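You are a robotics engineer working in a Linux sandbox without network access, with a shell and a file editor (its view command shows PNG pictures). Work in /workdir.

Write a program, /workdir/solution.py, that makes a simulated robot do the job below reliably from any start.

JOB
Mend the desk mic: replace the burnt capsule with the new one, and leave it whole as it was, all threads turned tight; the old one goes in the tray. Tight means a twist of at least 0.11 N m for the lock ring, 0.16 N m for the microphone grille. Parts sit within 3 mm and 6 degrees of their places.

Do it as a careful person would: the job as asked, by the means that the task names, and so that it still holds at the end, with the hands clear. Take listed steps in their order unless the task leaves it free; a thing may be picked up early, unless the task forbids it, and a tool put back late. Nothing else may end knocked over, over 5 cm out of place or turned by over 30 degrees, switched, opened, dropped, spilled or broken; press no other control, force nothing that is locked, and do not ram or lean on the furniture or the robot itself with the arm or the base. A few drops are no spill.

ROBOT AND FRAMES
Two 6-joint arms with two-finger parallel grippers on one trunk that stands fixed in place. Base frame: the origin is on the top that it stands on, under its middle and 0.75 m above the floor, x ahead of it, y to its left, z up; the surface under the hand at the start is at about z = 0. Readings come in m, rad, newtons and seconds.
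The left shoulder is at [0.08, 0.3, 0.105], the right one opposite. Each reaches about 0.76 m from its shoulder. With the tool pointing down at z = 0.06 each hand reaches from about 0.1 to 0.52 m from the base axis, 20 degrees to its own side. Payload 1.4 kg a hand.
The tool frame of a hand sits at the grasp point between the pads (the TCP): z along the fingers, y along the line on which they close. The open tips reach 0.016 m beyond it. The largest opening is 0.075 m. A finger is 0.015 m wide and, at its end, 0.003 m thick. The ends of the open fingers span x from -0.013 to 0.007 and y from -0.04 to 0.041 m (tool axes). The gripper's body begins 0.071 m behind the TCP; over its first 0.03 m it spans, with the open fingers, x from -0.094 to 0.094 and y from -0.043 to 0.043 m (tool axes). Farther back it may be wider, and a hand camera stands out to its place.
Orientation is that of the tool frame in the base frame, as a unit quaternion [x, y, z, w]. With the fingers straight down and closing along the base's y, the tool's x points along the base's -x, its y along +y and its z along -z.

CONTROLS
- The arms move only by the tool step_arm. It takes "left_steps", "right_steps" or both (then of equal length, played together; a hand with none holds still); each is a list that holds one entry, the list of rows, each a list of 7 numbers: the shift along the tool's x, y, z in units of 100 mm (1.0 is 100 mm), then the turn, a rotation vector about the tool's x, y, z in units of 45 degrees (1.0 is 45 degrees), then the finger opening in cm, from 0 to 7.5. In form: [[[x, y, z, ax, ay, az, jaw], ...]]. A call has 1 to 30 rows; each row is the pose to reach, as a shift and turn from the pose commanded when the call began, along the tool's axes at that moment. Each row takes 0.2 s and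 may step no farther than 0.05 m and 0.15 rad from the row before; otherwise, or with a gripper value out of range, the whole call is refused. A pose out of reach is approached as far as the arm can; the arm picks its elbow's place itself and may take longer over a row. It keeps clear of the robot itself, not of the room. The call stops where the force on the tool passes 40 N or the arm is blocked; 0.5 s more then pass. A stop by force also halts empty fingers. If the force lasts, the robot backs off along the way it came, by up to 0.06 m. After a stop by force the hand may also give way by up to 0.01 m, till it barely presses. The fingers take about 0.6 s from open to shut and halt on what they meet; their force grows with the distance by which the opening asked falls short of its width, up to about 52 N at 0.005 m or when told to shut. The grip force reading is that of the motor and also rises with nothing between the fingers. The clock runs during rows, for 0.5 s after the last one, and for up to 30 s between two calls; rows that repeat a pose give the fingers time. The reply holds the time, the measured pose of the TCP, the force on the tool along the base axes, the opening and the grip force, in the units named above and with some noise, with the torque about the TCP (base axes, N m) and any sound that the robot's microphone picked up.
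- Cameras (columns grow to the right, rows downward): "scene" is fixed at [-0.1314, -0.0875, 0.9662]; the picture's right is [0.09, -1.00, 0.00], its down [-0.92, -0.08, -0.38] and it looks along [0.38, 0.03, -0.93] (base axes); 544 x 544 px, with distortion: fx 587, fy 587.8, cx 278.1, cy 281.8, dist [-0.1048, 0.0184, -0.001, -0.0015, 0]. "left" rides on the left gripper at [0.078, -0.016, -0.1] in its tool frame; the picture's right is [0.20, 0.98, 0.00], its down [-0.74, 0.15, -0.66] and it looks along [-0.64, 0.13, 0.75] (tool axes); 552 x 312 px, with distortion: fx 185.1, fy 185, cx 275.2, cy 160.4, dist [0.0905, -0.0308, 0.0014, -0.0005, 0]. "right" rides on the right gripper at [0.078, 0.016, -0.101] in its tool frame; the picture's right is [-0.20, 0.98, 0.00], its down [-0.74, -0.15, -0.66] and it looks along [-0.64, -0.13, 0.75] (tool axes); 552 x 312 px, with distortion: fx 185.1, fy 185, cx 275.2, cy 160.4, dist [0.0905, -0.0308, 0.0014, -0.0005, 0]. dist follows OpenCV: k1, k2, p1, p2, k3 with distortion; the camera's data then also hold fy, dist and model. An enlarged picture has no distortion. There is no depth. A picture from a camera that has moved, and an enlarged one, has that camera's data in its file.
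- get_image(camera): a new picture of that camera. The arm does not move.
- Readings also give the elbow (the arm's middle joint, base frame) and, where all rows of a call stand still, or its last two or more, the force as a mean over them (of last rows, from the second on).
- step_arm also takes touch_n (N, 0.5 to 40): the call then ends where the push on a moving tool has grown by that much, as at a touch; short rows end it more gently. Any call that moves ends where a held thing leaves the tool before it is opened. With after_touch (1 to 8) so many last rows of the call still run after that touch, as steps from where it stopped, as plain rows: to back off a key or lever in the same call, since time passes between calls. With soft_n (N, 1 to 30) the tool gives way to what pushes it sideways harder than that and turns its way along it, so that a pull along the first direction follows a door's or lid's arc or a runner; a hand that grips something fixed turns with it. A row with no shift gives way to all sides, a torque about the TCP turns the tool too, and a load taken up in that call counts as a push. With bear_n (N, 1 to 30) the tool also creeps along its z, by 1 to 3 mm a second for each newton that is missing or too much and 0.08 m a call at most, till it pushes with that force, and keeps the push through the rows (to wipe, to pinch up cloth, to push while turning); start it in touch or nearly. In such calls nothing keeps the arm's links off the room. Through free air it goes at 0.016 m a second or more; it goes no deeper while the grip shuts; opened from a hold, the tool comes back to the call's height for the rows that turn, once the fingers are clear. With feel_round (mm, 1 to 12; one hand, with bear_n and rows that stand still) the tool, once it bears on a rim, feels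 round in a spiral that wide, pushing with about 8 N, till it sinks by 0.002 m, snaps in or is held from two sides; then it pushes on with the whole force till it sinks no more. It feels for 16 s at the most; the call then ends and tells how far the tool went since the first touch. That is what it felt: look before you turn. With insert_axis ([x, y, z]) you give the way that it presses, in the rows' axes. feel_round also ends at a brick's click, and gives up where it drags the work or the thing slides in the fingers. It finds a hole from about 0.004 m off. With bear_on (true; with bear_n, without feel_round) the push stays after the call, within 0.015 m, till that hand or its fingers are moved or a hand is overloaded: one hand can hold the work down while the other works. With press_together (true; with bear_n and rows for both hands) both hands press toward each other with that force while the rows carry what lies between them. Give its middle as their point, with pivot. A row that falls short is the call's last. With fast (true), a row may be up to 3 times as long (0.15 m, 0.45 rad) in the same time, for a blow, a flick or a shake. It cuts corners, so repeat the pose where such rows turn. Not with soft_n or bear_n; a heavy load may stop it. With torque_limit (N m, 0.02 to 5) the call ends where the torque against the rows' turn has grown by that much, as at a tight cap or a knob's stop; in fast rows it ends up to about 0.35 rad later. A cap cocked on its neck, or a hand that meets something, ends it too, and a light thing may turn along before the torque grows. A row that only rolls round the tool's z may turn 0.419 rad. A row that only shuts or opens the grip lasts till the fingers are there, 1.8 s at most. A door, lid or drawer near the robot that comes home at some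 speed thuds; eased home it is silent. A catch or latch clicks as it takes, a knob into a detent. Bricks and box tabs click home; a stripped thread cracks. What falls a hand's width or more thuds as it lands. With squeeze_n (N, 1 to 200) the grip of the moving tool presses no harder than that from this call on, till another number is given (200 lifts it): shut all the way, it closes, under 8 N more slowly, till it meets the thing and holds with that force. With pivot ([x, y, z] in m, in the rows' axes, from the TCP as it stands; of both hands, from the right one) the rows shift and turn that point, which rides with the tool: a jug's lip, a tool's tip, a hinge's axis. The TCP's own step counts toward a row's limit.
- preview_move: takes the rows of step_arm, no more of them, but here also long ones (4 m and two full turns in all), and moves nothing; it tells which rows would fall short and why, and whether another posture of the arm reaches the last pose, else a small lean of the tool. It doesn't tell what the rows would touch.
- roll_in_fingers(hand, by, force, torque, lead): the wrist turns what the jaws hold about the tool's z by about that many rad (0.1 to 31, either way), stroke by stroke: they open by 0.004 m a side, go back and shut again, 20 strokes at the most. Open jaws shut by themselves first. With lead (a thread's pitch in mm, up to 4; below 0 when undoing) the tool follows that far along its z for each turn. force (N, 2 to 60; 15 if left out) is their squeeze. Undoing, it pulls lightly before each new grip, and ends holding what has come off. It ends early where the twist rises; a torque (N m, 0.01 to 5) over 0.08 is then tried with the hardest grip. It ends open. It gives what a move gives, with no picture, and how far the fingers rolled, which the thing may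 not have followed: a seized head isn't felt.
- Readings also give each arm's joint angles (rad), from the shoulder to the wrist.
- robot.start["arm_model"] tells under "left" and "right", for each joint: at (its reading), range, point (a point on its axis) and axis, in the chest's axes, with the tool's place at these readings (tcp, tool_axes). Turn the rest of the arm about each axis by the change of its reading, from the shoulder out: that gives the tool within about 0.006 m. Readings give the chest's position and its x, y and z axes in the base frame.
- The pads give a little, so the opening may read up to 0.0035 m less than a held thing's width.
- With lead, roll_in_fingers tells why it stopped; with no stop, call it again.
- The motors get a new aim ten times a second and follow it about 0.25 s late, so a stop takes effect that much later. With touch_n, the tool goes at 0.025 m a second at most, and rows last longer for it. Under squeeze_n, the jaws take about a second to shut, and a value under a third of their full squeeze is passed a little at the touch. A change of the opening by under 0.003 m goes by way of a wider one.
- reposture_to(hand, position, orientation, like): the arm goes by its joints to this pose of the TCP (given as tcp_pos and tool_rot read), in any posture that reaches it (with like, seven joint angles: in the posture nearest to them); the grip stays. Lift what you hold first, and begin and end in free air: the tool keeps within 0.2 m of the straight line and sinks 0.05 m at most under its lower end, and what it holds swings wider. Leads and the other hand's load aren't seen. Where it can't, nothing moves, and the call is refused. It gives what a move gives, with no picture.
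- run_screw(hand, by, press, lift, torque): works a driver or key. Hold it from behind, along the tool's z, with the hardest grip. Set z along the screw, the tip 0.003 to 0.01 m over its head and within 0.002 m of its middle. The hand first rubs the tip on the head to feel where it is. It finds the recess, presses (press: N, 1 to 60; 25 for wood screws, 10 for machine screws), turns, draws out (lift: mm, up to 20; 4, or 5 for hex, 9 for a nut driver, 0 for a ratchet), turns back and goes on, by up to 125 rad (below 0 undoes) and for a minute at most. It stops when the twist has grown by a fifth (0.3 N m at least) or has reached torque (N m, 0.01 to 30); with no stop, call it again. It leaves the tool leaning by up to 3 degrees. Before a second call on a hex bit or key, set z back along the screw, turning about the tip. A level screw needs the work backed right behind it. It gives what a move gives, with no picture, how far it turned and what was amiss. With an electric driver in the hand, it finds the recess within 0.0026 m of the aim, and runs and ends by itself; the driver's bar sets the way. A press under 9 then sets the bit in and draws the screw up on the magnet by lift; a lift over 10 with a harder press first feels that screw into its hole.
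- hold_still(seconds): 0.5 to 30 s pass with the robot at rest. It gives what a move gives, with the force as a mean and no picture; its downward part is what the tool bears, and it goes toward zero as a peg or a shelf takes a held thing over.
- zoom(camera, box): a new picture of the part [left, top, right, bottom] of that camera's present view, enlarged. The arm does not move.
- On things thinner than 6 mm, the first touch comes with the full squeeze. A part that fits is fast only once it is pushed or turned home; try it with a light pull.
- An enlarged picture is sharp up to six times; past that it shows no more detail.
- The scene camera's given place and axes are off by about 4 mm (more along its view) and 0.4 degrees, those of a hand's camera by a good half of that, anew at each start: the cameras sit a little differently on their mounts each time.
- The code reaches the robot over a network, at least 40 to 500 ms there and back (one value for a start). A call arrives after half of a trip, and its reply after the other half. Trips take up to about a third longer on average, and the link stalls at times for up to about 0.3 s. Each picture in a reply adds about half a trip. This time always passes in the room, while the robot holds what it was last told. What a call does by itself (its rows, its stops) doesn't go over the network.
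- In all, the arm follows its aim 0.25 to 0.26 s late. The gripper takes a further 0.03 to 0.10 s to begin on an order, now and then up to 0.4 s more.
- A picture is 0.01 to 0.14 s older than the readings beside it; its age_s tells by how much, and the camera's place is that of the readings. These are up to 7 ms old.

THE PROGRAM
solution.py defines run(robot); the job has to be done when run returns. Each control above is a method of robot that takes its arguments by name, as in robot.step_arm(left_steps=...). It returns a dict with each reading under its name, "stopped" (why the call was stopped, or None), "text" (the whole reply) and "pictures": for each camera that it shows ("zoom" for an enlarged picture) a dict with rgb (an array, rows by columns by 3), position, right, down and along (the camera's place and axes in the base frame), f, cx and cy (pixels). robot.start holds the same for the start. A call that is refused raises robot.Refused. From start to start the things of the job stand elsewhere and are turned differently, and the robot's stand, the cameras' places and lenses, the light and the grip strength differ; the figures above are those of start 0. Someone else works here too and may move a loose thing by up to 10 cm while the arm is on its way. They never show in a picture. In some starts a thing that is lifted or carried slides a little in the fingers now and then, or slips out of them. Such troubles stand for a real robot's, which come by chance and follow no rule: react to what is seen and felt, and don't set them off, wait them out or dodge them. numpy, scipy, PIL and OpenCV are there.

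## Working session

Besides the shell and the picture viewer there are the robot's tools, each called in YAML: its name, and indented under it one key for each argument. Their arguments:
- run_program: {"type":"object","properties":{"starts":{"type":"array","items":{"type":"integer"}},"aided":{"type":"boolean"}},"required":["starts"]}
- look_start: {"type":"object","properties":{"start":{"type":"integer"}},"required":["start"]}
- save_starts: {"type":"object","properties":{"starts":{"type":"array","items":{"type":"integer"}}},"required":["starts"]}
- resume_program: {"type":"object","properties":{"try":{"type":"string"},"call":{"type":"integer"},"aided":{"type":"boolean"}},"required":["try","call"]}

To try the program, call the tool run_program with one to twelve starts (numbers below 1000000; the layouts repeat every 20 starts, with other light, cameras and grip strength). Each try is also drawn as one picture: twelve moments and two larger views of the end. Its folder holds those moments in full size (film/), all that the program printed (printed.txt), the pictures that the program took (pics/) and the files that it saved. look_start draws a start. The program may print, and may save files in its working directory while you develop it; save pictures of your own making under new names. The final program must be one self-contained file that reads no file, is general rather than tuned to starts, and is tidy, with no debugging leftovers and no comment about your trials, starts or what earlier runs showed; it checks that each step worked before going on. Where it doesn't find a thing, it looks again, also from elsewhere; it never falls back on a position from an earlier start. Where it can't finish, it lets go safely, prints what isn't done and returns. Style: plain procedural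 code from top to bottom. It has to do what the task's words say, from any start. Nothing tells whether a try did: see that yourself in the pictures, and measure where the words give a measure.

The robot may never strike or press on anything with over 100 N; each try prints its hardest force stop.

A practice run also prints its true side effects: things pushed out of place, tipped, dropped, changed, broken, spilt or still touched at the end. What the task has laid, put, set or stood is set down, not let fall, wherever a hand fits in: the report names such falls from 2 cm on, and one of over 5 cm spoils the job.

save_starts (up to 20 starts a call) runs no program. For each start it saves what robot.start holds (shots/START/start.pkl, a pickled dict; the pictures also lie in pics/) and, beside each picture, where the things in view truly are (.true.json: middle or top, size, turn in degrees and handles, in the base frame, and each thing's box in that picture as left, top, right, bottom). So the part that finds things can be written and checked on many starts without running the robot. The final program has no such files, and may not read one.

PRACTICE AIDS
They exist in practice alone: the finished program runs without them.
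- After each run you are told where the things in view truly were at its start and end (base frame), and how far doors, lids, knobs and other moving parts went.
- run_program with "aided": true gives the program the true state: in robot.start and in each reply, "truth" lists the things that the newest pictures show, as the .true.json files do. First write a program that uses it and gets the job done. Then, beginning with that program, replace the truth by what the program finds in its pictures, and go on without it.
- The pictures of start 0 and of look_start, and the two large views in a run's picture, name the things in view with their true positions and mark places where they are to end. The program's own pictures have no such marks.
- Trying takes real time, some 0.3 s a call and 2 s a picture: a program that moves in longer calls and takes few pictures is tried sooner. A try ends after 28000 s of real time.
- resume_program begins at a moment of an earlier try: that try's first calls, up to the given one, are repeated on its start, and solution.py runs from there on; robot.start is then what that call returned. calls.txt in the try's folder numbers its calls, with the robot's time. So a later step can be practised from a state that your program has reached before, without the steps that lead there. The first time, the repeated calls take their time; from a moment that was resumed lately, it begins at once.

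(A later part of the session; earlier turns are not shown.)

View /workdir/dev/t.png

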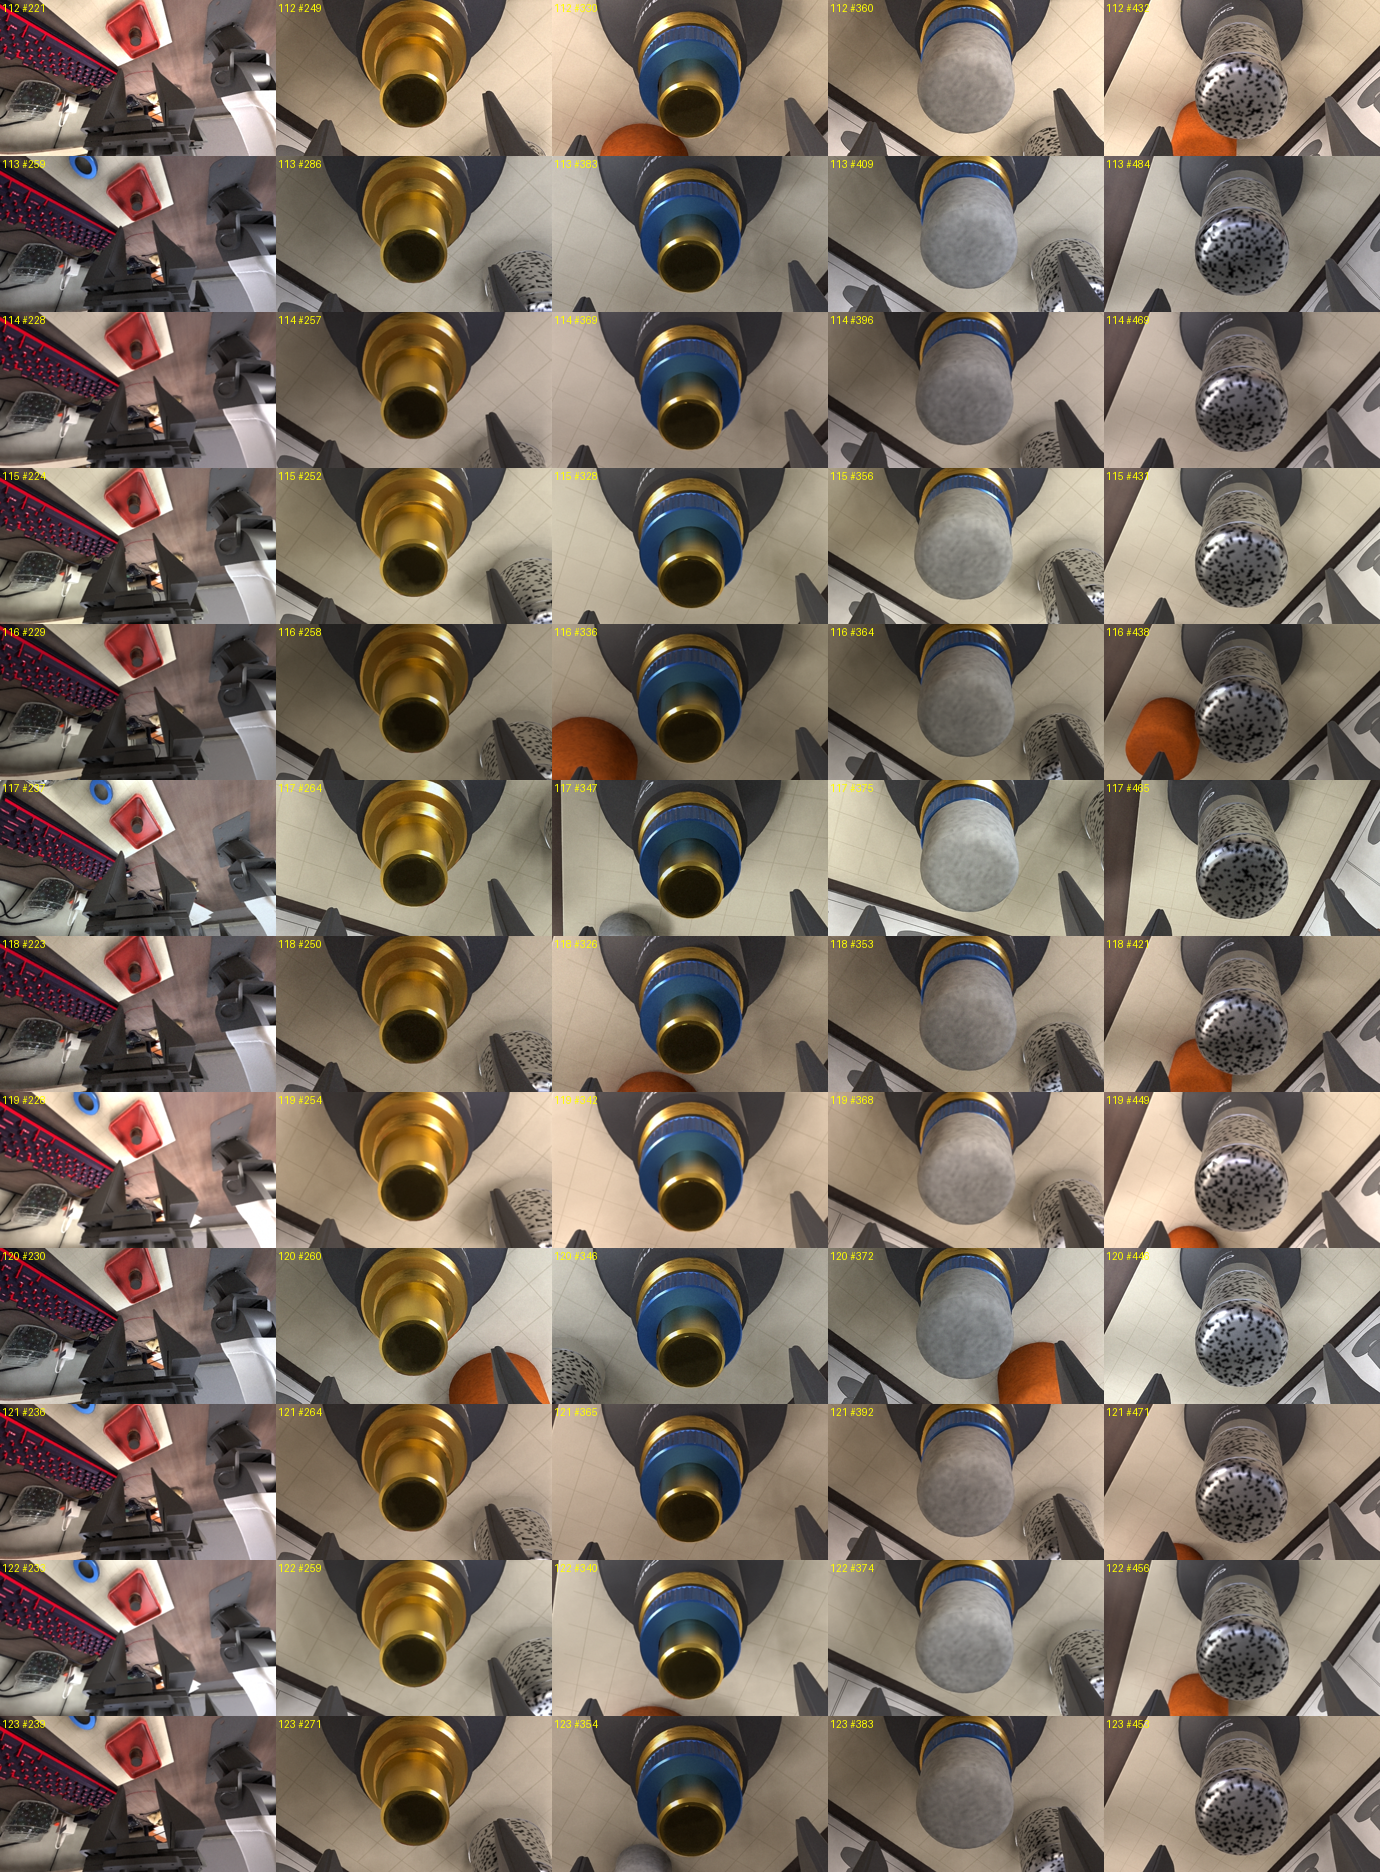

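```bash
cd /workdir && ls runs | tail -15 && for d in runs/029_*; do cmp solution.py $d/solution.py && echo same $d; done; python3 -m py_compile solution.py && echo compiles; for d in runs/029_*; do echo "== $d"; cat $d/printed.txt | cut -c1-200; done
```

```text
028_start75
028_start85
028_start89
029_start112
029_start113
029_start114
029_start115
029_start116
029_start117
029_start118
029_start119
029_start120
029_start121
029_start122
029_start123
same runs/029_start112
same runs/029_start113
same runs/029_start114
same runs/029_start115
same runs/029_start116
same runs/029_start117
same runs/029_start118
same runs/029_start119
same runs/029_start120
same runs/029_start121
same runs/029_start122
same runs/029_start123
compiles
== runs/029_start112
The mic is mended.
== runs/029_start113
Trying again, since the hand can't get to its place
The mic is mended.
== runs/029_start114
The mic is mended.
== runs/029_start115
The mic is mended.
== runs/029_start116
The mic is mended.
== runs/029_start117
The mic is mended.
== runs/029_start118
The mic is mended.
== runs/029_start119
The mic is mended.
== runs/029_start120
The mic is mended.
== runs/029_start121
Trying again, since the lock ring is not where it was
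The mic is mended.
== runs/029_start122
The mic is mended.
== runs/029_start123
The mic is mended.
```

```bash
cd /workdir && grep -n "can't get to its place\|is not where it was\|Trying again" solution.py
```

```text
247:        raise Trouble("the hand can't get to its place")
732:        raise Trouble("the hand can't get to its place")
1021:        raise Trouble("the %s is not where it was" % name)
1273:            print("Trying again, since", trouble)
```

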